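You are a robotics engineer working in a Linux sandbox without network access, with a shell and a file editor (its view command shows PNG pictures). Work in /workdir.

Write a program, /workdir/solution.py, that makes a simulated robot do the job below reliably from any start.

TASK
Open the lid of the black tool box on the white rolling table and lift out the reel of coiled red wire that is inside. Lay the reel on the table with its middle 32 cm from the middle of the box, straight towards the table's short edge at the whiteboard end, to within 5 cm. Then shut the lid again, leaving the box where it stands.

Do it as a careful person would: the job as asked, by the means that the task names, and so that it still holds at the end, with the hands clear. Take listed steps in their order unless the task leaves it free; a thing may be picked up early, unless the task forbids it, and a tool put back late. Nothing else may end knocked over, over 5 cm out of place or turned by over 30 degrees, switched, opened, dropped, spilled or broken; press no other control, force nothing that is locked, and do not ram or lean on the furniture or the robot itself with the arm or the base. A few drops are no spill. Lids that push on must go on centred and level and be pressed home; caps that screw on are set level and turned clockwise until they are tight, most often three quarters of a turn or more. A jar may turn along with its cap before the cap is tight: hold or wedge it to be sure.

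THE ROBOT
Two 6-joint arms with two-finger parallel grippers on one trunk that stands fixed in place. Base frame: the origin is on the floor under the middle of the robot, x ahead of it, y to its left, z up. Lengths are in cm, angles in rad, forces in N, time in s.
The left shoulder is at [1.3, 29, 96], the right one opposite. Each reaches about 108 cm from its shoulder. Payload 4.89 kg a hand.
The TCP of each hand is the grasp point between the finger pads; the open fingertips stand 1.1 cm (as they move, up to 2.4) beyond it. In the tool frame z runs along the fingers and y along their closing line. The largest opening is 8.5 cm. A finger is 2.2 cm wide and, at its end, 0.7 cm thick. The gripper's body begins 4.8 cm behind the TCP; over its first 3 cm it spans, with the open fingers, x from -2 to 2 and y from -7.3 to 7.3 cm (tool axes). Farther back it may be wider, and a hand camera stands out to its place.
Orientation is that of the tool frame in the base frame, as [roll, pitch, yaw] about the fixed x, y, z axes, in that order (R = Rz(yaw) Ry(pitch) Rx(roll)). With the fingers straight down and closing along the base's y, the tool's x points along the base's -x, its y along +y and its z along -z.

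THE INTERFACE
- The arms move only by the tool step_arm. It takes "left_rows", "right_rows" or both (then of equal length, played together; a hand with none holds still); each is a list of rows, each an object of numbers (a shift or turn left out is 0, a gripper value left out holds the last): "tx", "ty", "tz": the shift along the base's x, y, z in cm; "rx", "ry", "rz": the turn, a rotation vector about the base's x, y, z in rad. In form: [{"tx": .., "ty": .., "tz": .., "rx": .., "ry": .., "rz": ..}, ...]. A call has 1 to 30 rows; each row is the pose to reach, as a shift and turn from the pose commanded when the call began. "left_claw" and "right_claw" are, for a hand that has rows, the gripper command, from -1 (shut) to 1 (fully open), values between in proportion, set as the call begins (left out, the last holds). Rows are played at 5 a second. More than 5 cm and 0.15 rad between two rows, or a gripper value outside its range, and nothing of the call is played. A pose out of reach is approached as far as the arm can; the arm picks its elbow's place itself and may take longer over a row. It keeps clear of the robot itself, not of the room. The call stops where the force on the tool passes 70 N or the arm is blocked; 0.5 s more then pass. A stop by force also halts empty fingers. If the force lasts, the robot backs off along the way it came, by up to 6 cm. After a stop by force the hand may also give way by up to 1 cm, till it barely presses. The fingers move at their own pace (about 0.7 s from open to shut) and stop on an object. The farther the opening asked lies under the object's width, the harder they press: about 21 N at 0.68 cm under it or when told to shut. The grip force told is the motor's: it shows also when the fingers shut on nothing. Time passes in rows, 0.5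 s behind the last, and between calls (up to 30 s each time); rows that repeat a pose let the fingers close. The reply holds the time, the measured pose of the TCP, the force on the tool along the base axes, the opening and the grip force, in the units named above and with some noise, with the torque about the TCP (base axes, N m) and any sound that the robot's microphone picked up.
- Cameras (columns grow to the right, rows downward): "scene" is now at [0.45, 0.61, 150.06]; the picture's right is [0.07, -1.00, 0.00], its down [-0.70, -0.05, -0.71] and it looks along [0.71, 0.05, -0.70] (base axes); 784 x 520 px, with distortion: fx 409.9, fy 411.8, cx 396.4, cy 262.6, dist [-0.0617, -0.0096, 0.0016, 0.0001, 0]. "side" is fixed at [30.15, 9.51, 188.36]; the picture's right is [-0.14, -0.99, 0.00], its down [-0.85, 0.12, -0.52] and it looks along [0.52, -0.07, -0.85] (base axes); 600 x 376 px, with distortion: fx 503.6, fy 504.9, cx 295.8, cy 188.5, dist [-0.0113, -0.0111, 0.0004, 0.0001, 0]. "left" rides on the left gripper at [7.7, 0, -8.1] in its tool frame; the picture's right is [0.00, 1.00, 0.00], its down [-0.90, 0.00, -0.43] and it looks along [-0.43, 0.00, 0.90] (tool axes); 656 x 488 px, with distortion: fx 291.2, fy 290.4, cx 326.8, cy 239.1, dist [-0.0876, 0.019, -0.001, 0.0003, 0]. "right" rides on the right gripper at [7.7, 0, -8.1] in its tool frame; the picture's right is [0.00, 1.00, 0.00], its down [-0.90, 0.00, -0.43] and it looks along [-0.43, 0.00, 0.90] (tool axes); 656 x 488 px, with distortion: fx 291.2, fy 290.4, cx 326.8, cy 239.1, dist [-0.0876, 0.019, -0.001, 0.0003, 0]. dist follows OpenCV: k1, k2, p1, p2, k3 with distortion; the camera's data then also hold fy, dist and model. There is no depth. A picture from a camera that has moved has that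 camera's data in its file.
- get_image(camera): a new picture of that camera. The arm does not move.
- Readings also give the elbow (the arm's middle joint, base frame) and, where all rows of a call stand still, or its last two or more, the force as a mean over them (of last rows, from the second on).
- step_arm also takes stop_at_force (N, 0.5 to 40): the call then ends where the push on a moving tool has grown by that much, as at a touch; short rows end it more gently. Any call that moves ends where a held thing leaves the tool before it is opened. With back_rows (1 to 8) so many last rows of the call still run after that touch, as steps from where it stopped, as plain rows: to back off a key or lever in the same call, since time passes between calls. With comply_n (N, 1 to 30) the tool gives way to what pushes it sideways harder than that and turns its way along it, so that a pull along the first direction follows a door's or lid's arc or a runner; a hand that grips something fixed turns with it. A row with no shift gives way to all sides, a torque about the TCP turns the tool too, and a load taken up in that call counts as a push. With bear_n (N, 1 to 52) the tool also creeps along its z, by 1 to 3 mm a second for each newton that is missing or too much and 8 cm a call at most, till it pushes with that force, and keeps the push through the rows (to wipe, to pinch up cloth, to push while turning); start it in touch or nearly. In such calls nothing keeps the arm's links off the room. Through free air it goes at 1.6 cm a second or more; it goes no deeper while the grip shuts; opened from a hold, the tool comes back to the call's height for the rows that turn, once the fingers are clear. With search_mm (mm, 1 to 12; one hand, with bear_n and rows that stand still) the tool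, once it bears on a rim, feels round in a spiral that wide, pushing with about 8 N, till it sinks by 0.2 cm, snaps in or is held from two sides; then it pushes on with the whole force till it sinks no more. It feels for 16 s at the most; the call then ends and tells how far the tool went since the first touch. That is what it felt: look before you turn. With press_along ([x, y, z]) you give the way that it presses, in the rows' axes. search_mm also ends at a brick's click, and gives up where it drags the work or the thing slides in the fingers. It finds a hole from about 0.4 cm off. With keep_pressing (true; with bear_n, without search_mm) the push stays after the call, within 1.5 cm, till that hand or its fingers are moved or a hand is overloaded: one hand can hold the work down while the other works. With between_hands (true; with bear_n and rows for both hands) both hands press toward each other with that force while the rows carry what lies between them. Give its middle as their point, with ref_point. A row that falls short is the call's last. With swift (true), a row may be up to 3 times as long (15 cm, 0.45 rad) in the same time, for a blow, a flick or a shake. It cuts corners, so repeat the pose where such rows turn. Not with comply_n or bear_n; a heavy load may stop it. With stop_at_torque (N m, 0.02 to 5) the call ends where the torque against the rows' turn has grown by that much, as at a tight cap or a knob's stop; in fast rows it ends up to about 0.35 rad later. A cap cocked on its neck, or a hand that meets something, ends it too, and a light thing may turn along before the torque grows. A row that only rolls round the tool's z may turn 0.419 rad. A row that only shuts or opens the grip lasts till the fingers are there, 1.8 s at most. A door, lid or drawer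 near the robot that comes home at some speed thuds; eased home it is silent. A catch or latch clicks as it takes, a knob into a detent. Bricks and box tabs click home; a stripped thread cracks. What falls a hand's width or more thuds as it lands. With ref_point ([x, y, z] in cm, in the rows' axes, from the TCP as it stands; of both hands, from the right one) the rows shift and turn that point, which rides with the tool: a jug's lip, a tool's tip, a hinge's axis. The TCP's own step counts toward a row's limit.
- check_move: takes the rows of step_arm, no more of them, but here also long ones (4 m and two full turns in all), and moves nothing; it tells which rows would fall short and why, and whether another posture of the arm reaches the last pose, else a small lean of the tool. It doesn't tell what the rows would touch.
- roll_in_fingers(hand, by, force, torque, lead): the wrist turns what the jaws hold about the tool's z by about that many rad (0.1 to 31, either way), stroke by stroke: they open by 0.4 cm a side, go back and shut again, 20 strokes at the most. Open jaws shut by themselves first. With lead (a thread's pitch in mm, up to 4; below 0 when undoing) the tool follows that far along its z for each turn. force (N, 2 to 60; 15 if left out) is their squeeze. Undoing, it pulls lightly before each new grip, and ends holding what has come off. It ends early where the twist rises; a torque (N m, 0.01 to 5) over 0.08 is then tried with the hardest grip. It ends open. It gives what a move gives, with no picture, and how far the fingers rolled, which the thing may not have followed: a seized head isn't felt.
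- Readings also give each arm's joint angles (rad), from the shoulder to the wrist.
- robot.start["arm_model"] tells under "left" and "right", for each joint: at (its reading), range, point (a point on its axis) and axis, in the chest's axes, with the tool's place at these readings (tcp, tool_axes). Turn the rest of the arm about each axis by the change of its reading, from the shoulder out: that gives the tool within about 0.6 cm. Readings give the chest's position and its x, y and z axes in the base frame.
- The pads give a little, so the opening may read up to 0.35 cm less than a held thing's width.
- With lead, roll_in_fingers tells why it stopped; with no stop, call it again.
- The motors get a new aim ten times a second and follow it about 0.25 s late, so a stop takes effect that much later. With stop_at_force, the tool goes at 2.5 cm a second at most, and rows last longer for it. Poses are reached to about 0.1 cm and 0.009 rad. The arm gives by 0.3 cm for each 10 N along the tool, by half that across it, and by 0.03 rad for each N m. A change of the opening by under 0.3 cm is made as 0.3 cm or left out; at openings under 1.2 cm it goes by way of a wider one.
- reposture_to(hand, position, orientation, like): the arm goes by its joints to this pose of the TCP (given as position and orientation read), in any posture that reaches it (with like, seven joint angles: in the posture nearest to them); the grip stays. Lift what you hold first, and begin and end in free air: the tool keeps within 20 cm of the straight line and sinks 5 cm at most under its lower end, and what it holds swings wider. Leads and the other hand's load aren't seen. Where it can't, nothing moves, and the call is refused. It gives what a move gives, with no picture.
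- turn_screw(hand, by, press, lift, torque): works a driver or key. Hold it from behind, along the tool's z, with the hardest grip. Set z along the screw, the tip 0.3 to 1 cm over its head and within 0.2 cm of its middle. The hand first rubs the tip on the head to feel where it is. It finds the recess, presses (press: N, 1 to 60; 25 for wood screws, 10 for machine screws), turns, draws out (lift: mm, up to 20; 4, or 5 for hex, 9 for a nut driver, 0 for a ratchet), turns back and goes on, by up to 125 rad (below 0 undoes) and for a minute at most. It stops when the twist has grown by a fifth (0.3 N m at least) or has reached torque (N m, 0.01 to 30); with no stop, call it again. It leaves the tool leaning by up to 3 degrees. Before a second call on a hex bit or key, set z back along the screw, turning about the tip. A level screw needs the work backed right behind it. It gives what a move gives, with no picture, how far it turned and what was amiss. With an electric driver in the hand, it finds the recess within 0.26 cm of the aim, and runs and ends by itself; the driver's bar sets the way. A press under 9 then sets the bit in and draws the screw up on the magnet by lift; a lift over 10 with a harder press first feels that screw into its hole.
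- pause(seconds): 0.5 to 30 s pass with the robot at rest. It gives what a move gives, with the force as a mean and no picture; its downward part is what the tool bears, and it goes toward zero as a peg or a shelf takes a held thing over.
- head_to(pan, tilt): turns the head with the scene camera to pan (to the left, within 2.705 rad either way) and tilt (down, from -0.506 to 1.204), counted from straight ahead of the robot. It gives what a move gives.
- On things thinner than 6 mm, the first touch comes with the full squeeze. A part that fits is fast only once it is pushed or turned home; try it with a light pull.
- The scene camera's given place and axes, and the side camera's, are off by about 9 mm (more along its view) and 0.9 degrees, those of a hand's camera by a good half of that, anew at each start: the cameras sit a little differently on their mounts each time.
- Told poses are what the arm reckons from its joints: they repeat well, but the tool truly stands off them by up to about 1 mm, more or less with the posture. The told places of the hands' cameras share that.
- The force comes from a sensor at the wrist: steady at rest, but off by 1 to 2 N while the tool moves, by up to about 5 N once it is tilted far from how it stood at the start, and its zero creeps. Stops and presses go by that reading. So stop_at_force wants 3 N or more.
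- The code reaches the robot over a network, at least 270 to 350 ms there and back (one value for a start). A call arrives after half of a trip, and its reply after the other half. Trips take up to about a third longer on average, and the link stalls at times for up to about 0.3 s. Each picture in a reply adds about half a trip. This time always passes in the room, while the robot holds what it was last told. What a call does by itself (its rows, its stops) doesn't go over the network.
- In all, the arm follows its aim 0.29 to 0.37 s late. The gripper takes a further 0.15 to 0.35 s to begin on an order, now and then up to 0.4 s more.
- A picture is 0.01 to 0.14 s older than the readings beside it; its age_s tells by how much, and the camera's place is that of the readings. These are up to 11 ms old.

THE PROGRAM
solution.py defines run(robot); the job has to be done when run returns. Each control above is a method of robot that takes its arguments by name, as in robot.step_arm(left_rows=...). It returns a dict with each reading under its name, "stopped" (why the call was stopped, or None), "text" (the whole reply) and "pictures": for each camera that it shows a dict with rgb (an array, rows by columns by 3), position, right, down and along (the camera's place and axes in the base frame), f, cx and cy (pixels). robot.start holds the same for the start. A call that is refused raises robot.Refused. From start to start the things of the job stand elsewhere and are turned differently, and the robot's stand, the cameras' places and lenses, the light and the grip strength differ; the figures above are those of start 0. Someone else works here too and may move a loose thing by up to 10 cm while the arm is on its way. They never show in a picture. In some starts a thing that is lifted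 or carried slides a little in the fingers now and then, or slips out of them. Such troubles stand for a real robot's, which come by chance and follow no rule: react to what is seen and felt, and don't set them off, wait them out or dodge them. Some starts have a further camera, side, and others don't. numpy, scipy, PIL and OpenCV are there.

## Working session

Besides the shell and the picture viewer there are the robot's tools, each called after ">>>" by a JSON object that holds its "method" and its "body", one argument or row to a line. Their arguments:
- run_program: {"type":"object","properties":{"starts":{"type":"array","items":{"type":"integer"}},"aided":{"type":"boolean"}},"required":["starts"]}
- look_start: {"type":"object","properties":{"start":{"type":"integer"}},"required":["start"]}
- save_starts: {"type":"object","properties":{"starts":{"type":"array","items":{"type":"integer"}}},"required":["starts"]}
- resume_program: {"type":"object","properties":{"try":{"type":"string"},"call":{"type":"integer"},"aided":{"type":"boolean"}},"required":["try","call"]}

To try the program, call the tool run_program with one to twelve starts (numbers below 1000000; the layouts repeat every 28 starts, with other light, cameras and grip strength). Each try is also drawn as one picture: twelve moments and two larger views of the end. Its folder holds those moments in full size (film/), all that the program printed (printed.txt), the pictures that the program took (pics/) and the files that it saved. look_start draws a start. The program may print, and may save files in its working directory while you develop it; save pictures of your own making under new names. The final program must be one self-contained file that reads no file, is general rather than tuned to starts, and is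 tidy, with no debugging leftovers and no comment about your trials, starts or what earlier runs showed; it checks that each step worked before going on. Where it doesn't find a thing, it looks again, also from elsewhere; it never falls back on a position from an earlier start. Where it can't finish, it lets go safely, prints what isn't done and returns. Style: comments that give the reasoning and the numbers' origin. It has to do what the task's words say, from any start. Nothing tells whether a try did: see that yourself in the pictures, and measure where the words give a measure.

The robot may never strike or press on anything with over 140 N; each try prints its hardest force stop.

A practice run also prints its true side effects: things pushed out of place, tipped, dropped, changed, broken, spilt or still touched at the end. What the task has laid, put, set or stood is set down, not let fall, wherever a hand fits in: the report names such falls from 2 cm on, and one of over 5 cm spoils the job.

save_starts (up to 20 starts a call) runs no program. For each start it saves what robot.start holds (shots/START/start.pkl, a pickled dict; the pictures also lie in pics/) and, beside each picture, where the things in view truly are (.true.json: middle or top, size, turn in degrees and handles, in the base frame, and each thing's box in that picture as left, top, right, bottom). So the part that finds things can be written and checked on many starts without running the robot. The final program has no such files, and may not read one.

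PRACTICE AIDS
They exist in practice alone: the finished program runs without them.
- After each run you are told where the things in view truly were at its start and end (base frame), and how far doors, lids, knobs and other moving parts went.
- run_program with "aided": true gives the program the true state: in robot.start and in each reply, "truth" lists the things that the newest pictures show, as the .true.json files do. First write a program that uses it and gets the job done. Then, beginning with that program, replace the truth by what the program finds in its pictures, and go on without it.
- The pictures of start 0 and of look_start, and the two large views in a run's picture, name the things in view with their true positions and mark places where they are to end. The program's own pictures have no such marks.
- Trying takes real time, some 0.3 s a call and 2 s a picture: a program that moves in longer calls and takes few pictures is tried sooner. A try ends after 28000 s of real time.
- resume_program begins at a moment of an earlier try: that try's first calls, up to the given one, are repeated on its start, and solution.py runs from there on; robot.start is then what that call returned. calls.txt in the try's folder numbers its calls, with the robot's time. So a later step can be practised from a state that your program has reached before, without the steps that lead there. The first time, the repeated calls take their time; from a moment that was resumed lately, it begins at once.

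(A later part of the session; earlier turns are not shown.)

```bash
cd /workdir && ls && cat dev/mk.sh && cat src/a_base.py src/b_arm.py
```

```text
__pycache__
dev
pics
runs
shots
solution.py
src
src_old1
start0
#!/bin/bash
cd /workdir; cat src/[a-f]*.py dev/dbg.py $1 > solution.py; python3 -m py_compile solution.py
"""Open the tool box, lay the wire reel on the table beside it, and shut the box.

The lid has a catch that can hold more than it takes to tip the light box, so
one hand pinches the lid's lip while the other braces the body right under it.
Pictures give places to about half a centimetre; touches give the rest.

Lengths are in cm and forces in N. Angles named in degrees say so.
The box frame has its origin under the middle of the box, on the table:
u runs from the front (lip) to the hinge, v to the left, z up.
"""
import itertools

import cv2
import numpy as np
from scipy.ndimage import map_coordinates
from scipy.optimize import least_squares
from scipy.spatial.transform import Rotation

UP = np.array([0.0, 0.0, 1.0])


class Trouble(Exception):
    """A step did not work; the text says what was seen or felt."""


# ---------------------------------------------------------------- geometry

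def unit(v):
    v = np.asarray(v, float)
    return v / np.linalg.norm(v)


def turn(axis, degrees):
    return Rotation.from_rotvec(unit(axis) * np.radians(degrees)).as_matrix()


def rotvec(matrix):
    return Rotation.from_matrix(matrix).as_rotvec()


def tool_axes(heading, down, roll=0.0):
    """Tool frame whose fingers point `down` degrees below the level heading.

    With no roll the jaws close level and the camera is on the lower side.
    """
    level = np.array([[0.0, 0, 1], [0, 1, 0], [-1, 0, 0]])
    return turn(UP, heading) @ turn([0, 1, 0], down) @ level @ turn(UP, roll)


class Frame:
    """A level frame: origin and heading (degrees) in the base frame."""

    def __init__(self, origin, heading):
        self.origin = np.array(origin, float)
        self.heading = float(heading)
        self.axes = turn(UP, heading)
        self.back, self.left = self.axes[:, 0], self.axes[:, 1]

    def to_base(self, points):
        return self.origin + np.asarray(points, float) @ self.axes.T

    def to_local(self, points):
        return (np.asarray(points, float) - self.origin) @ self.axes

    def shifted(self, local):
        return Frame(self.to_base(local), self.heading)


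def between(start, end, step, degrees):
    """Evenly spaced poses (place, axes) from one pose to another, the first left out."""
    shift, twist = end[0] - start[0], rotvec(end[1] @ start[1].T)
    count = int(np.ceil(max(1, np.linalg.norm(shift) / step, np.degrees(np.linalg.norm(twist)) / degrees)))
    return [(start[0] + shift * share, Rotation.from_rotvec(twist * share).as_matrix() @ start[1])
            for share in np.arange(1, count + 1) / count]


def backed(pose, back, rise=0.0):
    """The pose drawn back along the fingers, and raised."""
    return pose[0] - back * pose[1][:, 2] + rise * UP, pose[1]


# ------------------------------------------------- the things, as measured

TABLE_HEIGHT = 74.0     # only a first guess for the pictures; a touch refines it
HINGE = np.array([10.6, 0.0, 12.4])
OPEN_DEGREES = 105.0    # the lid's stop, where it stays by its own weight
# The lid frame is the box frame moved to the hinge and turned with the lid.
LID_FRONT = -21.0       # outer face of the lid's front wall
LID_WALL = 0.5          # its thickness
LIP_DEPTH, LIP_BOTTOM, LIP_TOP = 0.7, 0.2, 1.0
LIP_THICKNESS, LIP_MIDDLE = LIP_TOP - LIP_BOTTOM, (LIP_TOP + LIP_BOTTOM) / 2
LIP_CORNER = np.array([LID_FRONT - LIP_DEPTH, 0, LIP_TOP])      # outer and upper
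RIM_CORNER = np.array([LID_FRONT + LID_WALL, 0, 0])             # inner and lower
BRACE_SPOT = np.array([-9.8, 0.0, 3.5])     # low on the tapered front wall, for leverage
BOX_FLOOR = 0.4
REEL_RADIUS, REEL_HEIGHT = 2.8, 2.8
# The box stands square to the table, and the whiteboard end is to its right.
GOAL = np.array([0.0, -32.0, 0.0])


def on_lid(points, degrees):
    """From the lid frame to the box frame."""
    return HINGE + np.asarray(points, float) @ turn([0, 1, 0], degrees).T


# -------------------------------------------------------------------- arms

FULL_OPENING = 8.5
WRIST_BEHIND = 24.2     # from the TCP back to the crossing of the last two joints


def tip_reach(opening):
    """How far the fingertips stand beyond the TCP: they swing on links 5.7 cm long."""
    return np.sqrt(5.7 ** 2 - (opening / 2 - 0.5) ** 2) - 3.32


def tip_corners(axes, opening):
    """The outer corners of the fingertips (2.2 wide, 0.7 thick), from the TCP."""
    return np.array([(x, y, tip_reach(opening)) for x in (-1.1, 1.1)
                     for y in (-opening / 2 - 0.7, opening / 2 + 0.7)]) @ axes.T


def hand_spheres(opening):
    """Spheres (x, y, z, radius) that fill the hand, in the tool frame; the pads come first."""
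    shut = np.array([(0, 0.35, 1.3, 1.0), (0, 0.35, -0.5, 1.1), (0, 1.5, -2.6, 1.3),
                     (0, 3.3, -4.4, 1.5), (0, 5.2, -6.3, 1.3), (0, 2.3, -8.5, 2.0)])
    wide = np.array([(0, 4.6, 0.1, 1.0), (0, 4.6, -1.7, 1.1), (0, 5.6, -3.9, 1.4),
                     (0, 5.8, -6.2, 1.5), (0, 5.6, -8.5, 1.4), (0, 2.3, -8.5, 2.0)])
    finger = shut + (wide - shut) * opening / FULL_OPENING
    fingers = np.stack([finger, finger * [1, -1, 1, 1]], axis=1).reshape(-1, 4)
    camera_and_plug = [(8.1, 0, -10.2, 2.0), (5.3, 0, -11.5, 1.0), (-4.2, 0, -10.3, 1.9)]
    body = [(0, 0, -6.8, 2.0)] + [(0, 0, z, 3.9) for z in (-12.5, -15, -18, -21, -24, -26.5)]
    return np.vstack([fingers, camera_and_plug, body])


class Arm:
    """Kinematics and moves of one arm. A pose is (TCP position, tool axes)."""

    JOINTS = [0, 1, 3, 4, 5, 6]     # the third entry of the model is a dummy

    def __init__(self, robot, name):
        self.robot, self.name = robot, name
        self.side = 1 if name == "left" else -1
        model = robot.start["arm_model"][name]
        chest = np.array(robot.start["chest position"])
        chest_axes = np.array(robot.start["chest axes"])
        self.zero = np.array(model["at"])[self.JOINTS]
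        self.limits = np.array(model["range"])[self.JOINTS]
        self.pivots = chest + np.array(model["point"])[self.JOINTS] @ chest_axes
        self.spins = np.array([unit(a) for a in np.array(model["axis"])[self.JOINTS] @ chest_axes])
        self.tool = (chest + np.array(model["tcp"]) @ chest_axes,
                     Rotation.from_matrix((np.array(model["tool_axes"]) @ chest_axes).T).as_matrix())
        self.read(robot.start)
        self.pose = self.measured   # the pose last commanded, which rows count from

    def read(self, reply):
        def value(key):
            return np.array(reply[f"{self.name}_{key}"], float)
        self.measured = (value("position"), Rotation.from_euler("xyz", value("orientation")).as_matrix())
        self.force = value("mean force" if f"{self.name}_mean force" in reply else "force")
        self.opening = float(value("grip_width"))
        self.joints = value("joint angles")[self.JOINTS]

    def forward(self, joints):
        """The tool's pose, a point on each joint's axis, and the axes."""
        turns = Rotation.from_rotvec(self.spins * (joints - self.zero)[:, None]).as_matrix()
        shift, axes, points, spins = np.zeros(3), np.eye(3), [], []
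        for pivot, spin, step in zip(self.pivots, self.spins, turns):
            points.append(axes @ pivot + shift)
            spins.append(axes @ spin)
            shift, axes = shift + axes @ (pivot - step @ pivot), axes @ step
        return (axes @ self.tool[0] + shift, axes @ self.tool[1]), np.array(points), np.array(spins)

    def solve(self, pose, joints=None):
        """Joint angles for a pose with the elbow up and the wrist unflipped, or None."""
        if joints is None:
            down = np.arcsin(np.clip(-pose[1][2, 2], -1, 1))
            joints = np.array([0.3, 1.0, 1.3, np.pi + 0.3 - down, np.pi / 2, 0.0])
            roll = rotvec(self.forward(joints)[0][1].T @ pose[1])[2]
            joints[5] = -roll * self.side
        for _ in range(40):
            (place, axes), points, spins = self.forward(joints)
            miss = np.r_[pose[0] - place, 30 * rotvec(pose[1] @ axes.T)]
            if np.linalg.norm(miss) < 0.03:
                joints = np.r_[joints[:5], (joints[5] + np.pi) % (2 * np.pi) - np.pi]
                within = np.all((joints > self.limits[:, 0] + 0.06) & (joints < self.limits[:, 1] - 0.06))
                return joints if within and joints[2] > 0.2 and joints[4] > 0.2 else None
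            jacobian = np.vstack([np.cross(spins, place - points).T, 30 * spins.T])
            step = jacobian.T @ np.linalg.solve(jacobian @ jacobian.T + np.eye(6), miss)
            joints = joints + step * min(1, 0.4 / np.abs(step).max())
            joints[2] = max(joints[2], 0.1)
        return None

    def ease(self, poses):
        """How far (rad) the elbow and the wrist stay from straight at these poses; 0 if out of reach."""
        solutions = [self.solve(pose) for pose in poses]
        return min(0.0 if joints is None else min(joints[2], joints[4]) for joints in solutions)

    def spheres(self, joints, opening):
        """Spheres that fill the hand, the wrist and the forearm, in the base frame."""
        (place, axes), points, _ = self.forward(joints)
        hand = hand_spheres(opening)
        parts = [np.c_[place + hand[:, :3] @ axes.T, hand[:, 3]]]
        wrist = place - WRIST_BEHIND * axes[:, 2]
        for start, end, radius, shares in ((wrist, points[4], 4.2, (0.4, 0.8, 1.15)),
                                           (points[4], points[3], 4.8, (0.3, 0.6, 0.9, 1.1)),
                                           (points[3], points[2], 4.8, np.linspace(0.1, 1, 8))):
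            parts.append(np.c_[start + np.outer(shares, end - start), np.full(len(shares), radius)])
        return np.vstack(parts)

    def rows(self, poses):
        keys = ("tx", "ty", "tz", "rx", "ry", "rz")
        return [dict(zip(keys, map(float, np.r_[place - self.pose[0], rotvec(axes @ self.pose[1].T)])))
                for place, axes in poses]

    def spread(self, poses, step=4.0, degrees=7.0):
        """Fill in poses so that no row is longer than asked (five rows a second)."""
        return [pose for pair in zip([self.pose] + poses, poses) for pose in between(*pair, step, degrees)]

    def shifted(self, shift):
        return self.pose[0] + shift, self.pose[1]

    def follow(self, poses, step=4.0, rest=0, opening=None, **options):
        """Move through the poses; return why the move was stopped, or None."""
        poses = self.spread(poses, step)
        poses += poses[-1:] * rest
        if opening is not None:
            options[f"{self.name}_claw"] = 2 * opening / FULL_OPENING - 1
        return play({self: poses}, **options)

    def move(self, poses, **options):
        """A move through free air, which has to arrive."""
        stopped = self.follow(poses, **options)
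        miss = np.linalg.norm(self.measured[0] - poses[-1][0])
        if stopped or miss > 1.0:
            self.pose = self.measured
            raise Trouble(f"the {self.name} hand ended {miss:.1f} cm off its aim ({stopped})")

    def travel(self, pose, opening=None):
        """Go by the joints, so that no joint meets its limit on the way."""
        goal = self.solve(pose)
        if goal is None:
            raise Trouble(f"the {self.name} arm cannot reach {np.round(pose[0])}")
        count = int(np.abs(goal - self.joints).max() / 0.02) + 2
        fine = [self.forward(joints)[0] for joints in np.linspace(self.joints, goal, count)]
        poses = [self.pose]
        for this, following in zip(fine, fine[1:]):
            if len(between(poses[-1], following, 4.0, 7.0)) > 1:
                poses.append(this)
        self.move(poses[1:] + [pose], opening=opening)

    def rest(self):
        """Stand still and return the mean force."""
        self.follow([self.pose], rest=2)
        return self.force

    def jaws(self, opening):
        """Set the jaws and wait for them (up to 1.4 s); return the opening reached."""
        self.follow([self.pose], rest=5, opening=opening)
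        return self.opening

    def touch(self, shift, force=3.0):
        """Creep along `shift` at 0.75 cm/s; return whether something was met."""
        self.rest()
        return self.follow([self.shifted(shift)], step=0.15, stop_at_force=force) is not None

    def look(self):
        view = View(self.robot.get_image(camera=self.name)["pictures"][self.name])
        view.hide(self.spheres(self.joints, self.opening)[:12])
        return view

    def park(self):
        """Fingers down, high and to the side: clear of the other arm and of the head's view."""
        self.travel((np.array([42.0, 38.0 * self.side, 122.0]), tool_axes(0, 90)))


def play(paths, **options):
    """Play poses of one arm, or of both together; return why it was stopped, or None."""
    robot = next(iter(paths)).robot
    for first in range(0, max(map(len, paths.values())), 30):
        parts = {arm: poses[first:first + 30] for arm, poses in paths.items()}
        rows = {f"{arm.name}_rows": arm.rows(poses) for arm, poses in parts.items()}
        try:
            reply = robot.step_arm(**rows, **options)
        except robot.Refused as refusal:
            raise Trouble(f"a move was refused: {refusal}") from refusal
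        for arm, poses in parts.items():
            arm.read(reply)
            arm.pose = arm.measured if reply["stopped"] else poses[-1]
        if reply["stopped"]:
            return reply["stopped"]
    return None


def camera_pose(place, target, heading):
    """Hand pose that puts its camera at `place`, tipped to face `target`."""
    sight = target - place
    down = np.degrees(np.arctan2(-sight[2], sight @ turn(UP, heading)[:, 0]))
    # The camera sits at (7.7, 0, -8.1) and leans 25.5 degrees toward the fingers.
    axes = tool_axes(heading, down + 25.5)
    return place - axes @ [7.7, 0, -8.1], axes
```

```bash
cd /workdir && cat src/c_vision.py
```

```text
# ------------------------------------------------------------------ vision

class View:
    """One picture with its camera model."""

    def __init__(self, picture):
        self.rgb = np.asarray(picture["rgb"], np.float32)
        self.place = np.array(picture["position"], float)
        self.axes = np.array([picture[k] for k in ("right", "down", "along")], float)
        self.focal = np.array([picture["f"], picture.get("fy", picture["f"])])
        self.centre = np.array([picture["cx"], picture["cy"]])
        self.dist = np.array(picture.get("dist", np.zeros(5)), float)
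        self.size = np.array(self.rgb.shape[1::-1])
        # Differences of log brightness do not depend on light or exposure.
        self.shade = np.log(cv2.GaussianBlur(self.rgb.mean(axis=2), (0, 0), 0.8) + 10)
        self.hidden = np.zeros(self.shade.shape, np.uint8)

    def flat(self, points):
        """Pinhole coordinates, in which straight edges stay straight."""
        local = (np.asarray(points, float) - self.place) @ self.axes.T
        return local[..., :2] / np.maximum(local[..., 2:], 1e-3)

    def pixel(self, points):
        # The lens model folds back far outside the picture, hence the clip.
        x, y = np.moveaxis(np.clip(self.flat(points), -1.6, 1.6), -1, 0)
        k1, k2, p1, p2, k3 = self.dist
        r2 = x * x + y * y
        gain = 1 + r2 * (k1 + r2 * (k2 + r2 * k3))
        bent = [x * gain + 2 * p1 * x * y + p2 * (r2 + 2 * x * x),
                y * gain + 2 * p2 * x * y + p1 * (r2 + 2 * y * y)]
        return np.stack(bent, axis=-1) * self.focal + self.centre

    def scale(self, point):
        """Pixels to the centimetre at this point."""
        return self.focal[0] / np.linalg.norm(point - self.place)

    def on_level(self, pixels, height):
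        """Where the rays through these pixels meet a level plane."""
        matrix = np.array([[self.focal[0], 0, self.centre[0]],
                           [0, self.focal[1], self.centre[1]], [0, 0, 1]])
        pixels = np.asarray(pixels, float).reshape(-1, 1, 2)
        flat = cv2.undistortPoints(pixels, matrix, self.dist).reshape(-1, 2)
        rays = np.c_[flat, np.ones(len(flat))] @ self.axes
        return self.place + rays * ((height - self.place[2]) / np.minimum(rays[:, 2:], -1e-3))

    def sample(self, pixels, image=None):
        image = self.shade if image is None else image
        return map_coordinates(image, [pixels[..., 1], pixels[..., 0]], order=1, mode="nearest")

    def shows(self, pixels):
        inside = np.all((pixels > 3) & (pixels < self.size - 4), axis=-1)
        return inside & (self.sample(pixels, self.hidden) == 0)

    def hide(self, spheres):
        """Mark what these spheres (parts of the robot) cover."""
        depth = (spheres[:, :3] - self.place) @ self.axes[2]
        for sphere, ahead in zip(spheres[depth > 2.5], depth[depth > 2.5]):
            sight = unit(sphere[:3] - self.place)
            across = unit(np.cross(sight, self.axes[1]))
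            ring = np.outer(CIRCLE[:, 0], across) + np.outer(CIRCLE[:, 1], np.cross(sight, across))
            # The extra centimetre is for the error of the camera's place.
            rim = self.pixel(sphere[:3] + ring * (sphere[3] + min(1.0, 0.04 * ahead)))
            cv2.fillConvexPoly(self.hidden, cv2.convexHull(rim.astype(np.int32)), 1)


CIRCLE = np.array([(np.cos(t), np.sin(t)) for t in np.radians(np.arange(0, 360, 15))])


def rounded_ring(half_u, half_v, z, radius=1.6):
    arc = np.radians([0, 45, 90])
    return [(su * (half_u - radius + radius * np.cos(t)), sv * (half_v - radius + radius * np.sin(t)), z)
            for su in (-1, 1) for sv in (-1, 1) for t in arc]


# The box as convex parts in its own frame, shut and open.
BODY = np.array(rounded_ring(9.6, 19.2, 0.3) + rounded_ring(10.4, 20.0, 12.3))
COVER = np.array(rounded_ring(10.4, 20.0, 12.4) + rounded_ring(10.0, 19.6, 16.8) + rounded_ring(9.0, 18.6, 17.8))
SHUT = [np.vstack([BODY, COVER])]
OPEN = [BODY, on_lid(COVER - HINGE, OPEN_DEGREES)]
CLASP = np.array([-11.0, 11.2, 12.0])


def outline(view, box, shape, spacing):
    """Points along the box's silhouette, their pixels, and their outward normals in the picture."""
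    parts = [box.to_base(part) for part in shape]
    flats = [view.flat(part).astype(np.float32) for part in parts]
    found = []
    for part, flat in zip(parts, flats):
        hull = cv2.convexHull(flat, returnPoints=False)[:, 0]
        points, ahead = [], []
        for start, end in zip(part[hull], part[np.roll(hull, -1)]):
            count = max(1, round(np.linalg.norm(end - start) / spacing))
            points.append(start + np.outer((np.arange(count) + 0.5) / count, end - start))
            ahead.append(points[-1] + 0.01 * unit(end - start))
        points = np.vstack(points)
        pixels = view.pixel(points)
        normals = (view.pixel(np.vstack(ahead)) - pixels)[:, ::-1] * [1, -1]
        normals /= np.linalg.norm(normals, axis=1, keepdims=True) + 1e-12
        normals *= np.sign(np.sum(normals * (pixels - pixels.mean(axis=0)), axis=1))[:, None]
        # Where two black parts overlap or nearly meet, no edge shows.
        free = np.ones(len(points), bool)
        for other in (cv2.convexHull(f) for f in flats if f is not flat):
            free &= [cv2.pointPolygonTest(other, (x, y), True) < -0.05 for x, y in view.flat(points)]
        found.append(np.c_[points, pixels, normals][free])
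    return np.split(np.vstack(found), [3, 5], axis=1)


def outline_contrast(view, box, shape, reach):
    """Share of the box's outline that is dark `reach` cm inside and light as far outside (0 to 1)."""
    _, pixels, normals = outline(view, box, shape, 3.0)
    normals = normals * max(3.0, reach * view.scale(box.origin))
    seen = view.shows(pixels + normals) & view.shows(pixels - normals)
    if seen.mean() < 0.4:
        return 0.0
    step = view.sample(pixels + normals) - view.sample(pixels - normals)
    return float(np.clip(step[seen] / 0.5, -1, 1).sum() / max(seen.sum(), 0.7 * len(seen)))


def clasp_contrast(view, box):
    """How much lighter the two metal clasps are than the wall between them."""
    shades = [view.sample(view.pixel(box.to_base([CLASP * [1, v, 1]])))[0] for v in (-1, 1, -0.5, 0.5)]
    return min(shades[:2]) - max(shades[2:])


def edge_offsets(view, pixels, normals, reach):
    """For each pixel: how far along its normal the steepest rise of brightness lies, and how steep it is."""
    steps = np.arange(-reach - 1, reach + 1.01, 0.5)
    shade = view.sample(pixels[:, None] + steps[:, None] * normals[:, None])
    rise = shade[:, 4:] - shade[:, :-4]
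    best = np.argmax(rise * (1 - 0.3 * np.abs(steps[2:-2]) / reach), axis=1)
    return steps[2:-2][best], rise[np.arange(len(best)), best]


def fit_box(view, box, shape):
    """Fit the box's outline to a picture, starting within 3 cm of it."""
    scale = view.scale(box.to_base([0, 0, 10]))
    for slack in (3.0, 2.1, 1.5, 0.9, 0.9):
        reach = max(3, round(slack * scale))
        points, pixels, normals = outline(view, box, shape, 1.0)
        offsets, rise = edge_offsets(view, pixels, normals, reach)
        keep = (rise > 0.06) & view.shows(pixels + reach * normals) & view.shows(pixels - reach * normals)
        if keep.sum() < 25:
            break
        local, normals = box.to_local(points[keep]), normals[keep]
        edges = pixels[keep] + offsets[keep, None] * normals

        def moved(change):
            return Frame(box.origin + [change[0], change[1], 0], box.heading + change[2])

        def misses(change):
            return np.sum((view.pixel(moved(change).to_base(local)) - edges) * normals, axis=1) / scale

        box = moved(least_squares(misses, np.zeros(3), loss="cauchy", f_scale=0.3, diff_step=1e-3).x)
    return box


def best_fit(view, guesses, shape):
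    """Fit the likeliest of many guesses; return the best fit's outline contrast, and the fit."""
    guesses = sorted(guesses, key=lambda box: -outline_contrast(view, box, shape, 2.0))
    fits = [fit_box(view, box, shape) for box in guesses[:3]]
    return max(((outline_contrast(view, box, shape, 0.7), box) for box in fits), key=lambda fit: fit[0])


def search_box(view):
    """The shut box anywhere on a table top in this picture, or None."""
    # Places whose inside is dark are shortlisted, then judged by their outline.
    columns, rows = np.meshgrid(np.arange(0, view.size[0], 7), np.arange(0, view.size[1], 7))
    middles = view.on_level(np.c_[columns.ravel(), rows.ravel()], TABLE_HEIGHT + 9) - 9 * UP
    middles = middles[np.linalg.norm(middles[:, :2], axis=1) < 140]
    inside = np.array(list(itertools.product((-7, 7), (-16, -8, 0, 8, 16), (3, 14))))
    around = np.array([(u, v, 0) for u in (-13, 0) for v in (-25, 25)] + [(-14, v, 0) for v in (-12, 0, 12)])
    shortlist = []
    for heading in range(-90, 90, 10):
        axes = turn(UP, heading)
        dark = view.pixel(middles[:, None] + inside @ axes.T)
        light = view.pixel(middles[:, None] + around @ axes.T)
        score = (np.median(view.sample(light), axis=1) - np.percentile(view.sample(dark), 85, axis=1))
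        score[view.shows(dark).mean(axis=1) < 0.6] = -9
        shortlist += [(score[i], Frame(middles[i], heading)) for i in np.argsort(-score)[:25]]
    if not shortlist:
        return None
    shortlist.sort(key=lambda entry: -entry[0])
    contrast, box = best_fit(view, [box for _, box in shortlist[:150]], SHUT)
    return box if contrast > 0.55 and clasp_contrast(view, box) > 0.15 else None


def locate_box(view, guess):
    """The box within 12 cm of a guess, and whether its lid is open; None if it is not there."""
    guesses = [guess.shifted([u, v, 0]) for u, v in itertools.product(range(-12, 13, 3), repeat=2)]
    fits = [best_fit(view, guesses, shape) for shape in (SHUT, OPEN)]
    DBG('locate',None,fits[0][0],fits[1][0])
    is_open = fits[1][0] > fits[0][0]
    contrast, box = fits[is_open]
    return (box, is_open) if contrast > 0.55 else None


def find_reel(view, box):
    """The spot (on the table's level) under the reel, if it lies flat in the box or near it; else None.

    The picture is redrawn as from straight above, at the height of the upper
    flange. There the reel is a light ring round a dark red hole, 1.8 cm wide.
    """
    cell = 0.15
    u, v = np.meshgrid(np.arange(-23, 35, cell), np.arange(-48, 21, cell), indexing="ij")
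    pixels = view.pixel(box.to_base(np.dstack([u, v, np.full(u.shape, REEL_HEIGHT + BOX_FLOOR / 2)])))
    shade = view.sample(pixels)
    red, green = (np.log(view.sample(pixels, cv2.blur(view.rgb[..., i], (3, 3))) + 10) for i in (0, 1))
    x, y = np.mgrid[-17:18, -17:18] * cell
    radius, sector = np.hypot(x, y), np.floor(np.arctan2(y, x) / (np.pi / 4)) % 8
    hole, ring = radius < 0.7, (radius > 1.2) & (radius < 2.4)

    def mean(image, mask):
        return cv2.filter2D(image.astype(np.float32), -1, (mask / mask.sum()).astype(np.float32))

    darker = np.min([mean(shade, ring & (sector == k)) for k in range(8)], axis=0) - mean(shade, hole)
    redder = mean(red - green, hole) - mean(red - green, ring)
    score = np.minimum(darker, 3 * redder) * (mean(view.shows(pixels), ring) > 0.9)
    best = np.unravel_index(np.argmax(score), score.shape)
    DBG('reel',None,np.array([u[best],v[best],score[best],darker[best],redder[best],score[np.hypot(u-u[best],v-v[best])>3].max()]))
    if score[best] < 0.3:
        return None
    near = (np.hypot(u - u[best], v - v[best]) < 1.0) & (score > 0.7 * score[best])
    return box.to_base([u[near].mean(), v[near].mean(), 0])
```

```bash
cd /workdir && cat src/d_lid.py
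```

```text
# --------------------------------------------------------------------- lid

FEEL_OPENING = 3.6      # takes in the lip even if its height is 1.3 cm off
EDGE_OPENING = 5.0      # takes in the lid's edge with 1.8 cm to spare on each side
PROP_DEGREES = 50.0     # well short of the lid's balance at about 62 degrees
AJAR_DEGREES = 2.5      # here the lid comes to lie on its catch
PRESS_SPOT = np.array([-6.5, 0.0, 17.9])    # on the shut lid, between its front and its handle


class Lid:
    """Opens and shuts the lid with one hand, while the other braces or props.

    A hand that turned with the lid all the way would end out of reach, so there
    are two grips: on the lip's faces, the only hold a shut lid gives, and from
    the open side on wall and lip together (the edge). The `lag` of a grip is
    the angle by which the fingers rise from the plane of the lid's rim.
    """

    def __init__(self, box, hand, helper):
        self.box, self.hand, self.helper = box, hand, helper
        # The two hands come in from either side, as far as the wrist allows, to make room.
        for self.lip_slant in (-20, -15, -10):
            if hand.ease([self.lip_pose()]) > 0.27:
                break
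        # The less the lag changes on the way, the less the edge has to slide in the pinch.
        for self.last_pitch, self.edge_slant in itertools.product(range(40, 10, -5), (0, -10, -20, -30)):
            edge = [self.edge_pose(PROP_DEGREES), self.edge_pose(OPEN_DEGREES)]
            if hand.ease(edge) > 0.5:
                break
        self.in_reach = min(hand.ease(edge + [self.lip_pose(), self.lip_pose(PROP_DEGREES)]),
                            helper.ease([self.brace_pose(), self.prop_pose()])) > 0

    def finger_pose(self, tip, degrees, lag, slant, opening):
        """Jaws one above the other, the leading corners of their tips round `tip` (lid frame)."""
        box, side = self.box, self.hand.side
        axes = tool_axes(box.heading + slant * side, 0, 90 * side)
        lead = np.max(tip_corners(axes, opening) @ box.back) * box.back
        lead += (tip_reach(opening) * axes[:, 2] @ box.left) * box.left
        tipped = turn(box.left, degrees - lag)
        return box.to_base(on_lid(tip, degrees)) - tipped @ lead, tipped @ axes

    def lip_pose(self, degrees=0.0, gap=0.05, rise=0.0, opening=LIP_THICKNESS):
        return self.finger_pose([LID_FRONT - gap, 0, LIP_MIDDLE + rise], degrees, 0, self.lip_slant, opening)

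    def edge_pose(self, degrees):
        """Pinching the edge. With the tips 1.4 cm past the lip the outer one just clears the wall."""
        # A pinch at under 50 degrees of lag squeezes the edge out, while
        # fingers that point up by over 12 degrees hang the wrist down to the table.
        lag = degrees - np.interp(degrees, [PROP_DEGREES, OPEN_DEGREES], [-12, self.last_pitch])
        along, _, across = turn([0, 1, 0], -lag).T
        width = (LIP_CORNER - RIM_CORNER) @ across
        return self.finger_pose(LIP_CORNER + 1.4 * along - width / 2 * across, degrees, lag,
                                self.edge_slant, width)

    def brace_pose(self, gap=0.0, aside=0.0):
        """Shut fingertips on the front wall under the lip, the hand clear of wall, table and other hand."""
        side = self.helper.side
        axes = tool_axes(self.box.heading - 55 * side, 33, -75 * side)
        corners = tip_corners(axes, 0)
        spot = self.box.to_base(BRACE_SPOT + [-gap, aside * side, 0])
        return spot - corners[np.argmax(corners @ self.box.back)], axes

    def prop_pose(self, gap=0.0):
        """Shut fingers, 2.2 cm deep under the rim near the lid's corner."""
        side = self.helper.side
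        axes = tool_axes(self.box.heading - 40 * side, 10, -90 * side)
        rim = self.box.to_base(on_lid(RIM_CORNER + [0, 14 * side, 0], PROP_DEGREES))
        return rim - (0.9 + gap) * UP - (tip_reach(0) - 2.2) * axes[:, 2], axes

    def swing(self, grip, start, end):
        """Follow the lid's arc in this grip; 3 degrees a row are 5.5 cm a second."""
        angles = np.linspace(start, end, int(abs(end - start) / 3) + 2)
        self.hand.move([grip(degrees) for degrees in angles], rest=2)

    def pinch(self, least, most, what):
        if not least < self.hand.jaws(0) < most:
            raise Trouble(f"the jaws shut to {self.hand.opening:.1f} cm, not on the lid's {what}")

    def face_lip(self):
        self.hand.travel(self.lip_pose(gap=4.0, rise=14.0), opening=FEEL_OPENING)
        self.hand.rest()
        self.hand.move([self.lip_pose(gap=2.5, opening=FEEL_OPENING)], stop_at_force=6.0)

    def feel_front(self, degrees):
        """With the jaws round the lip, touch the lid's front wall and correct the box's place by it."""
        hand, inward = self.hand, turn(self.box.left, degrees) @ self.box.back
        hand.move([self.lip_pose(degrees, gap=2.0, opening=FEEL_OPENING)], step=1.5)
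        if not hand.touch(3.5 * inward):
            raise Trouble("the fingers did not meet the lid's front")
        off = (hand.measured[0] - self.lip_pose(degrees, opening=FEEL_OPENING)[0]) @ inward
        self.box = self.box.shifted([off / (inward @ self.box.back), 0, 0])

    def feel_height(self):
        """Touch the shut lip with the upper finger and correct the box's height by it."""
        hand = self.hand
        hand.move([self.lip_pose(gap=0.1, opening=FEEL_OPENING)])
        if not hand.touch(-3.2 * UP):
            raise Trouble("the upper finger did not meet the lip")
        # The hand gives way by 0.1 cm after a touch.
        top = hand.measured[0][2] + hand.opening / 2 - 0.1
        self.box = self.box.shifted([0, 0, top - self.box.to_base(HINGE)[2] - LIP_TOP])

    def take_lip(self, degrees):
        self.hand.move([self.lip_pose(degrees)], step=0.5)
        idle = self.idle = self.hand.rest()
        self.pinch(0.5, 1.1, "lip")
        return idle

    def take_edge(self, degrees):
        self.hand.move([self.edge_pose(degrees)], step=1.5)
        self.idle = self.hand.rest()
        self.pinch(0.9, 2.0, "edge")

    def let_go(self, opening):
        self.hand.jaws(opening)
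        self.hand.move([backed(self.hand.pose, 7)], step=2.0)

    def pop_catch(self):
        """Pinch the lip and lift it bit by bit while the hands squeeze the box between lip and foot.

        Alone, the box tips at 10 N on the lip. Each newton of squeeze adds about
        one more, by its leverage and by the brace's friction. As both hands act
        on one upright line and cancel out, the box neither slides nor turns.
        """
        hand, brace, back = self.hand, self.helper, self.box.back
        hand_idle = self.take_lip(0)
        beside = self.brace_pose(gap=1.0, aside=4.0)
        path = [backed(self.brace_pose(gap=4.0, aside=8.0), 12, 12), backed(self.brace_pose(gap=2.0, aside=4.0), 6, 2),
                beside, self.brace_pose(gap=1.0)]
        brace.travel(path[0], opening=0)
        brace.move(path[1:], step=2.0)
        brace_idle = brace.rest()
        brace.move([self.brace_pose(gap=0.1)], step=0.5)
        held, spot = hand.pose, self.brace_pose()
        pull = push = rise = squeeze = lift = risen = 0.0
        for _ in range(40):
            tipping = risen > 0.3 and lift > 8
            wanted = max(6.0, lift - 1.0) + (4.0 if tipping else 0.0)
            # The two arms in series give 0.06 cm for each newton.
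            change = np.clip(0.05 * (wanted - squeeze), -0.05, 0.2)
            push += change if squeeze < 3 else change / 2
            pull += 0 if squeeze < 3 else change / 2
            rise += 0.12 if squeeze > wanted - 3 and not tipping else 0
            stopped = play({hand: [(held[0] - pull * back + rise * UP, held[1])] * 3,
                            brace: [(spot[0] + push * back - rise / 3 * UP, spot[1])] * 3})
            squeeze, lift = (brace_idle - brace.force) @ back, (hand_idle - hand.force)[2]
            risen = hand.measured[0][2] - held[0][2]
            
            # Free of the catch, the lid weighs about 3 N at its lip.
            free = risen > 0.45 and lift < 6.5
            if stopped or free or lift > 42 or hand.opening < 0.4:
                break
        play({hand: [(held[0] + (rise if free else 0) * UP, held[1])] * 2,
              brace: [self.brace_pose(gap=0.3)] * 2})
        brace.move(path[::-1], step=3.0)
        if hand.opening < 0.4:
            raise Trouble("the lip slipped out of the fingers")
        if not free:
            raise Trouble(f"the catch held at {lift:.0f} N")

    def prop(self):
        """Bring the other hand under the rim, so that this one can change its grip."""
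        under = self.prop_pose(gap=1.5)
        self.helper.travel(backed(under, 10), opening=0)
        self.helper.move([under], step=2.0)
        if not self.helper.touch(3.0 * UP):
            raise Trouble("the other hand did not meet the lid's rim")
        DBG('propped',self,self.helper.measured[0]-self.prop_pose()[0])

    def unprop(self):
        under = self.prop_pose(gap=1.5)
        self.helper.move([under, backed(under, 10)], step=2.0)
        self.helper.park()

    def open(self):
        """Open the lid and ease it onto its stop."""
        self.face_lip()
        self.feel_front(0)
        self.feel_height()
        DBG('lip',self)
        self.pop_catch()
        DBG('popped',self)
        self.swing(self.lip_pose, 4, PROP_DEGREES)
        self.prop()
        self.let_go(FEEL_OPENING)
        self.hand.move([backed(self.edge_pose(PROP_DEGREES), 7)], opening=EDGE_OPENING)
        self.take_edge(PROP_DEGREES)
        DBG('changed',self)
        self.unprop()
        self.swing(self.edge_pose, PROP_DEGREES, OPEN_DEGREES - 0.5)
        self.let_go(EDGE_OPENING)
        DBG('open',self)

    def lower(self):
        """Ease the open lid down onto its catch."""
        self.hand.travel(backed(self.edge_pose(OPEN_DEGREES), 10), opening=EDGE_OPENING)
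        self.take_edge(OPEN_DEGREES)
        DBG('regrip',self)
        self.swing(self.edge_pose, OPEN_DEGREES, PROP_DEGREES)
        self.prop()
        self.let_go(EDGE_OPENING)
        self.hand.move([self.lip_pose(PROP_DEGREES, gap=6.0)], opening=FEEL_OPENING)
        DBG('before',self)
        self.feel_front(PROP_DEGREES)
        DBG('felt',self)
        self.take_lip(PROP_DEGREES)
        DBG('changed',self)
        self.unprop()
        self.swing(self.lip_pose, PROP_DEGREES, AJAR_DEGREES)
        DBG('ajar',self)
        self.hand.jaws(FEEL_OPENING)
        self.hand.move([self.lip_pose(gap=2.5, rise=1.0), self.lip_pose(gap=4.0, rise=14.0)], step=2.0)
        DBG('away',self)

    def press_home(self):
        """Press on the lid with shut fingers, harder each time, until it lies at its shut height."""
        hand = self.hand
        axes = tool_axes(self.box.heading, 90)
        shut = self.box.to_base(PRESS_SPOT) + tip_reach(0) * UP, axes
        hand.travel(backed(shut, 8), opening=0)
        hand.move([backed(shut, 1.8)], step=2.0)
        hand.touch(-2.8 * UP); DBG('first',self,hand.measured[0][2]-shut[0][2])
        for force in (20.0, 30.0, 40.0):
            met = hand.touch(-2.8 * UP, force)
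            DBG('pressed',self,hand.measured[0][2]-shut[0][2])
            hand.move([backed(shut, 1.0)], step=0.5)
            met = met and hand.touch(-2.0 * UP)
            # Lying on its catch, the lid is 0.65 cm higher at this spot.
            ajar = hand.measured[0][2] - shut[0][2]
            DBG('then',self,ajar)
            if not met or ajar < 0.35:
                break
            hand.move([backed(shut, 1.2)], step=0.5)
        hand.move([backed(shut, 10)])
        if not met:
            raise Trouble("the fingers did not meet the lid's top")
        if ajar >= 0.35:
            raise Trouble(f"the lid stays {ajar:.1f} cm ajar")
```

```bash
cd /workdir && cat src/e_reel.py src/f_job.py dev/dbg.py
```

```text
# -------------------------------------------------------------------- reel

CARRY_RISE = 15.5       # takes the reel 3.5 cm over the rim, in case it slides in the fingers


def clearance(spheres, box):
    """The least gap between these spheres and the open box."""
    local = box.to_local(spheres[:, :3])
    over_rim = local[:, 2] - HINGE[2]
    # Measured from the middle of the walls, which taper by 0.05 cm per cm.
    out = np.abs(local[:, :2]) - [10.15, 19.75] - 0.05 * np.minimum(over_rim, 0)[:, None]
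    level = np.linalg.norm(np.maximum(out, 0), axis=1) - np.minimum(out.max(axis=1), 0)
    walls = np.hypot(level, np.maximum(over_rim, 0)) - LID_WALL / 2
    half = np.array([10.9, 20.0, 4.0])
    in_lid = (local - HINGE) @ turn([0, 1, 0], OPEN_DEGREES) - half * [-1, 0, 1]
    lid = np.linalg.norm(np.maximum(np.abs(in_lid) - half, 0), axis=1)
    return np.min(np.minimum(walls, lid) - spheres[:, 3])


def reel_pose(foot, heading, lean):
    """Jaws across both flanges of the reel that lies on `foot`, the fingertips 0.4 cm over the ground.

    The hand leans about its closing line only, so the reel stays flat in it.
    """
    axes = tool_axes(heading, 90 - lean)
    corners = tip_corners(axes, 2 * REEL_RADIUS)
    pads = (tip_reach(2 * REEL_RADIUS) - 1.0) * axes[:, 2]
    return foot - pads * [1, 1, 0] + (0.4 - corners[:, 2].min()) * UP, axes


def raised(pose, rise=CARRY_RISE):
    return backed(pose, 0, rise)


def judge(arm, box, pose):
    """How good a pose at the reel is (0 or less: unusable), and the roll of the last joint there."""
    joints = arm.solve(pose)
    above = None if joints is None else arm.solve(raised(pose), joints)
    if above is None:
        return 0.0, 0.0
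    # Beyond 2 cm of room and 0.6 rad of bend in the elbow, more is no better.
    room = clearance(arm.spheres(joints, FULL_OPENING), box) / 2.0
    return min(room, (min(joints[2], above[2]) - 0.2) / 0.4, 1.0), joints[5]


def plan_carry(arms, box, start, end):
    """The arm and the grip (lean, heading at the start, heading at the end) that suit best, or None."""
    headings = box.heading + np.arange(0, 360, 30)
    best, plan = 0.15, None
    for lean, arm in itertools.product((0, -8, 8, -16, 16, -24, 24), arms):
        ceiling = 1 - abs(lean) / 80
        if ceiling <= best:
            break
        picks = [(*judge(arm, box, reel_pose(start, heading, lean)), heading) for heading in headings]
        if max(picks)[0] * ceiling <= best:
            continue
        places = [(*judge(arm, box, reel_pose(end, heading, lean)), heading) for heading in headings]
        for (first, roll, heading), (second, last_roll, last) in itertools.product(picks, places):
            # The wrist has to get from one to the other the short way.
            twist = abs((last - heading + 180) % 360 - 180)
            if twist <= 90 and abs(last_roll - roll) < 2.2:
                score = min(first, second) * ceiling - twist / 1000 - abs(roll) / 100
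                if score > best:
                    best, plan = score, (arm, lean, heading, last)
    return plan


def set_down(arm, pose):
    """Lower the held reel until it stands, let go, and rise."""
    arm.move([raised(pose, 3.0)], step=2.0)
    # A reel that has slid in the fingers lands early; a second touch tells that from a false stop.
    landed = arm.touch(-4.0 * UP)
    if landed and arm.measured[0][2] > pose[0][2] + 0.5:
        landed = arm.touch((pose[0][2] - 1.0 - arm.pose[0][2]) * UP)
    DBG('landed',None,landed,arm.measured[0]-pose[0],arm.opening)
    arm.jaws(FULL_OPENING)
    arm.move([raised(arm.pose, 4.0), raised(pose)], step=2.0)
    if not landed:
        raise Trouble("the reel did not meet the table")


def carry(arm, pick, place):
    """From above the reel: take it, lift it over the rim, and set it down."""
    arm.move([raised(pick, 5.0)], step=2.0)
    arm.rest()
    arm.move([pick], step=0.4, stop_at_force=5.0)
    if abs(arm.jaws(0) - 2 * REEL_RADIUS) > 0.5:
        raise Trouble(f"the jaws shut to {arm.opening:.1f} cm, not on the reel")
    DBG('gripped',None,arm.opening)
    arm.move([raised(pick, 1.0), raised(pick), raised(place)], step=1.5)
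    if arm.opening < 2 * REEL_RADIUS - 1.5:
        raise Trouble("the reel slipped out of the fingers")
    DBG('carried',None,arm.opening)
    set_down(arm, place)


# --------------------------------------------------------------------- job

TRIES = 5
HEAD_POSES = [(0.1, 0.65), (0.6, 0.7), (-0.5, 0.7), (0.1, 0.95), (0.1, 0.4)]
# Places of a hand's camera and the points it faces, in the box frame.
BOX_LOOKS = [((-24, 0, 46), (3, 0, 12)), ((-30, -14, 50), (3, 0, 12)), ((-30, 14, 50), (3, 0, 12))]
REEL_LOOKS = [((-12, -6, 42), (0, -6, 0)), ((-16, -32, 42), (0, -32, 0)), ((-12, 10, 42), (0, 10, 0))]


class Job:
    def __init__(self, robot):
        self.robot = robot
        self.arms = [Arm(robot, "left"), Arm(robot, "right")]
        self.box = self.view = None
        self.latched = True

    def nearest(self, point):
        return sorted(self.arms, key=lambda arm: np.linalg.norm(self.box.to_base(point) - arm.pivots[0]))

    def make_room(self, arm):
        for other in self.arms:
            if other is not arm:
                other.park()

    def head_view(self):
        view = View(self.robot.get_image(camera="scene")["pictures"]["scene"])
        for arm in self.arms:
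            view.hide(arm.spheres(arm.joints, arm.opening))
        return view

    def hand_views(self, looks, arms):
        """Pictures from each of these places that an arm can reach."""
        for place, target in looks:
            pose = camera_pose(self.box.to_base(place), self.box.to_base(target), self.box.heading)
            for arm in [arm for arm in arms if arm.ease([pose])][:1]:
                self.make_room(arm)
                arm.travel(pose, opening=FULL_OPENING)
                yield arm.look()

    def find_box(self):
        self.make_room(None)
        for pan, tilt in HEAD_POSES:
            self.robot.head_to(pan=pan, tilt=tilt)
            self.box = search_box(self.head_view())
            if self.box:
                return
        raise Trouble("no shut black box is in sight")

    def choose_lid(self):
        arms = self.nearest(HINGE)
        for lid in (Lid(self.box, *arms), Lid(self.box, *arms[::-1])):
            if lid.in_reach:
                return lid
        raise Trouble("the lid is out of reach")

    def survey(self):
        """Look at the box from close by, update its place, and return whether it is open."""
        lid = self.choose_lid()
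        for self.view in self.hand_views(BOX_LOOKS, [lid.hand, lid.helper]):
            found = locate_box(self.view, self.box)
            if found:
                box, is_open = found
                DBG('survey',None,self.box.to_local(box.origin),box.heading-self.box.heading,is_open)
                # A place known by touch is better than a picture's, unless the box has moved since.
                moved = np.linalg.norm(box.origin - self.box.origin) > 1.8 or abs(box.heading - self.box.heading) > 3.5
                if self.latched or moved:
                    self.box = box
                return is_open
        raise Trouble("the box is not where it was seen")

    def bring_lid(self, wanted_open):
        """Open or shut the lid from whatever state it is in, until a picture shows it so."""
        for _ in range(TRIES):
            is_open = self.survey()
            if is_open == wanted_open and (is_open or self.latched):
                return
            lid = self.choose_lid()
            self.make_room(lid.hand)
            try:
                if is_open:
                    lid.lower()
                if not self.latched:
                    lid.press_home()
                self.latched = not wanted_open
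                if wanted_open:
                    lid.open()
            except Trouble as trouble:
                print("Trying again:", trouble)
                raise
            self.box = lid.box
        raise Trouble("the lid would not " + ("open" if wanted_open else "shut"))

    def search_reel(self):
        views = itertools.chain([self.view], self.hand_views(REEL_LOOKS, self.nearest(GOAL / 2)))
        for view in views:
            reel = find_reel(view, self.box)
            if reel is not None:
                return reel
        raise Trouble("the reel is not in sight")

    def foot(self, reel):
        inside = np.all(np.abs(self.box.to_local(reel)[:2]) < [10, 20])
        return reel + BOX_FLOOR * inside * UP

    def lay_reel(self):
        goal = self.box.to_base(GOAL)
        for _ in range(2 * TRIES):
            reel = self.search_reel()
            if np.linalg.norm(reel - goal) < 2.5:
                return
            plan = plan_carry(self.arms, self.box, self.foot(reel), goal)
            if plan is None:
                raise Trouble("the reel is out of reach")
            arm, lean, heading, last_heading = plan
            DBG('plan',None,arm.name,lean,heading-self.box.heading,last_heading-self.box.heading)
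            self.make_room(arm)
            arm.travel(raised(reel_pose(self.foot(reel), heading, lean)), opening=FULL_OPENING)
            # A last look from right above, as the reel may have been moved meanwhile.
            self.view = arm.look()
            seen = find_reel(self.view, self.box)
            if seen is None or np.linalg.norm(seen - reel) > 1.5:
                continue
            carry(arm, reel_pose(self.foot(seen), heading, lean), reel_pose(goal, last_heading, lean))
            self.view = arm.look()
        raise Trouble("the reel would not stay on its place")


def run(robot):
    _wrap(robot)
    job = Job(robot)
    job.find_box()
    job.bring_lid(True)
    job.lay_reel()
    job.bring_lid(False)
    job.lay_reel()
    job.make_room(None)

np.set_printoptions(precision=2, suppress=True, linewidth=160)
_R={}
def _tr(rep,name):
    for t in rep.get('truth',[]) or []:
        if t['name']==name: return t
def DBG(label,lid=None,*more):
    robot=_R['robot']; s=''
    if lid is not None:
        h=lid.hand; s=f" w {h.opening} F {lid.box.axes.T@(h.force-getattr(lid,'idle',0))}"
        if 'truth' in robot.start and _R.get('pics',True):
            t=_tr(robot.get_image(camera='side' if 'side' in robot.start['pictures'] else 'scene'),'tool box lid')
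            if t:
                a=t['axis']; s+=f" angle {t['now']} hinge-est {lid.box.to_local(t['pivot'])-HINGE} dyaw {np.degrees(np.arctan2(-a[0],a[1]))-lid.box.heading:.1f}"
    print(label+s,*more)
def _wrap(robot):
    _R['robot']=robot
    f=robot.step_arm
    known=set(robot.start.keys())
    def g(**k):
        r=f(**k)
        for l in r['text'].split('\n'):
            key=l.split(':')[0]
            if key not in known and 'joints allow' not in key and not l.startswith('stopped'): 
                if key not in _R.setdefault('seen',set()) or 'mean' not in l: print('   >>',l[:150],[k for k in r if k not in known and k not in _R['seen']])
                _R['seen'].add(key); _R['seen'].update(r.keys())
        return r
    try: robot.step_arm=g
    except Exception as e: print(e)
```

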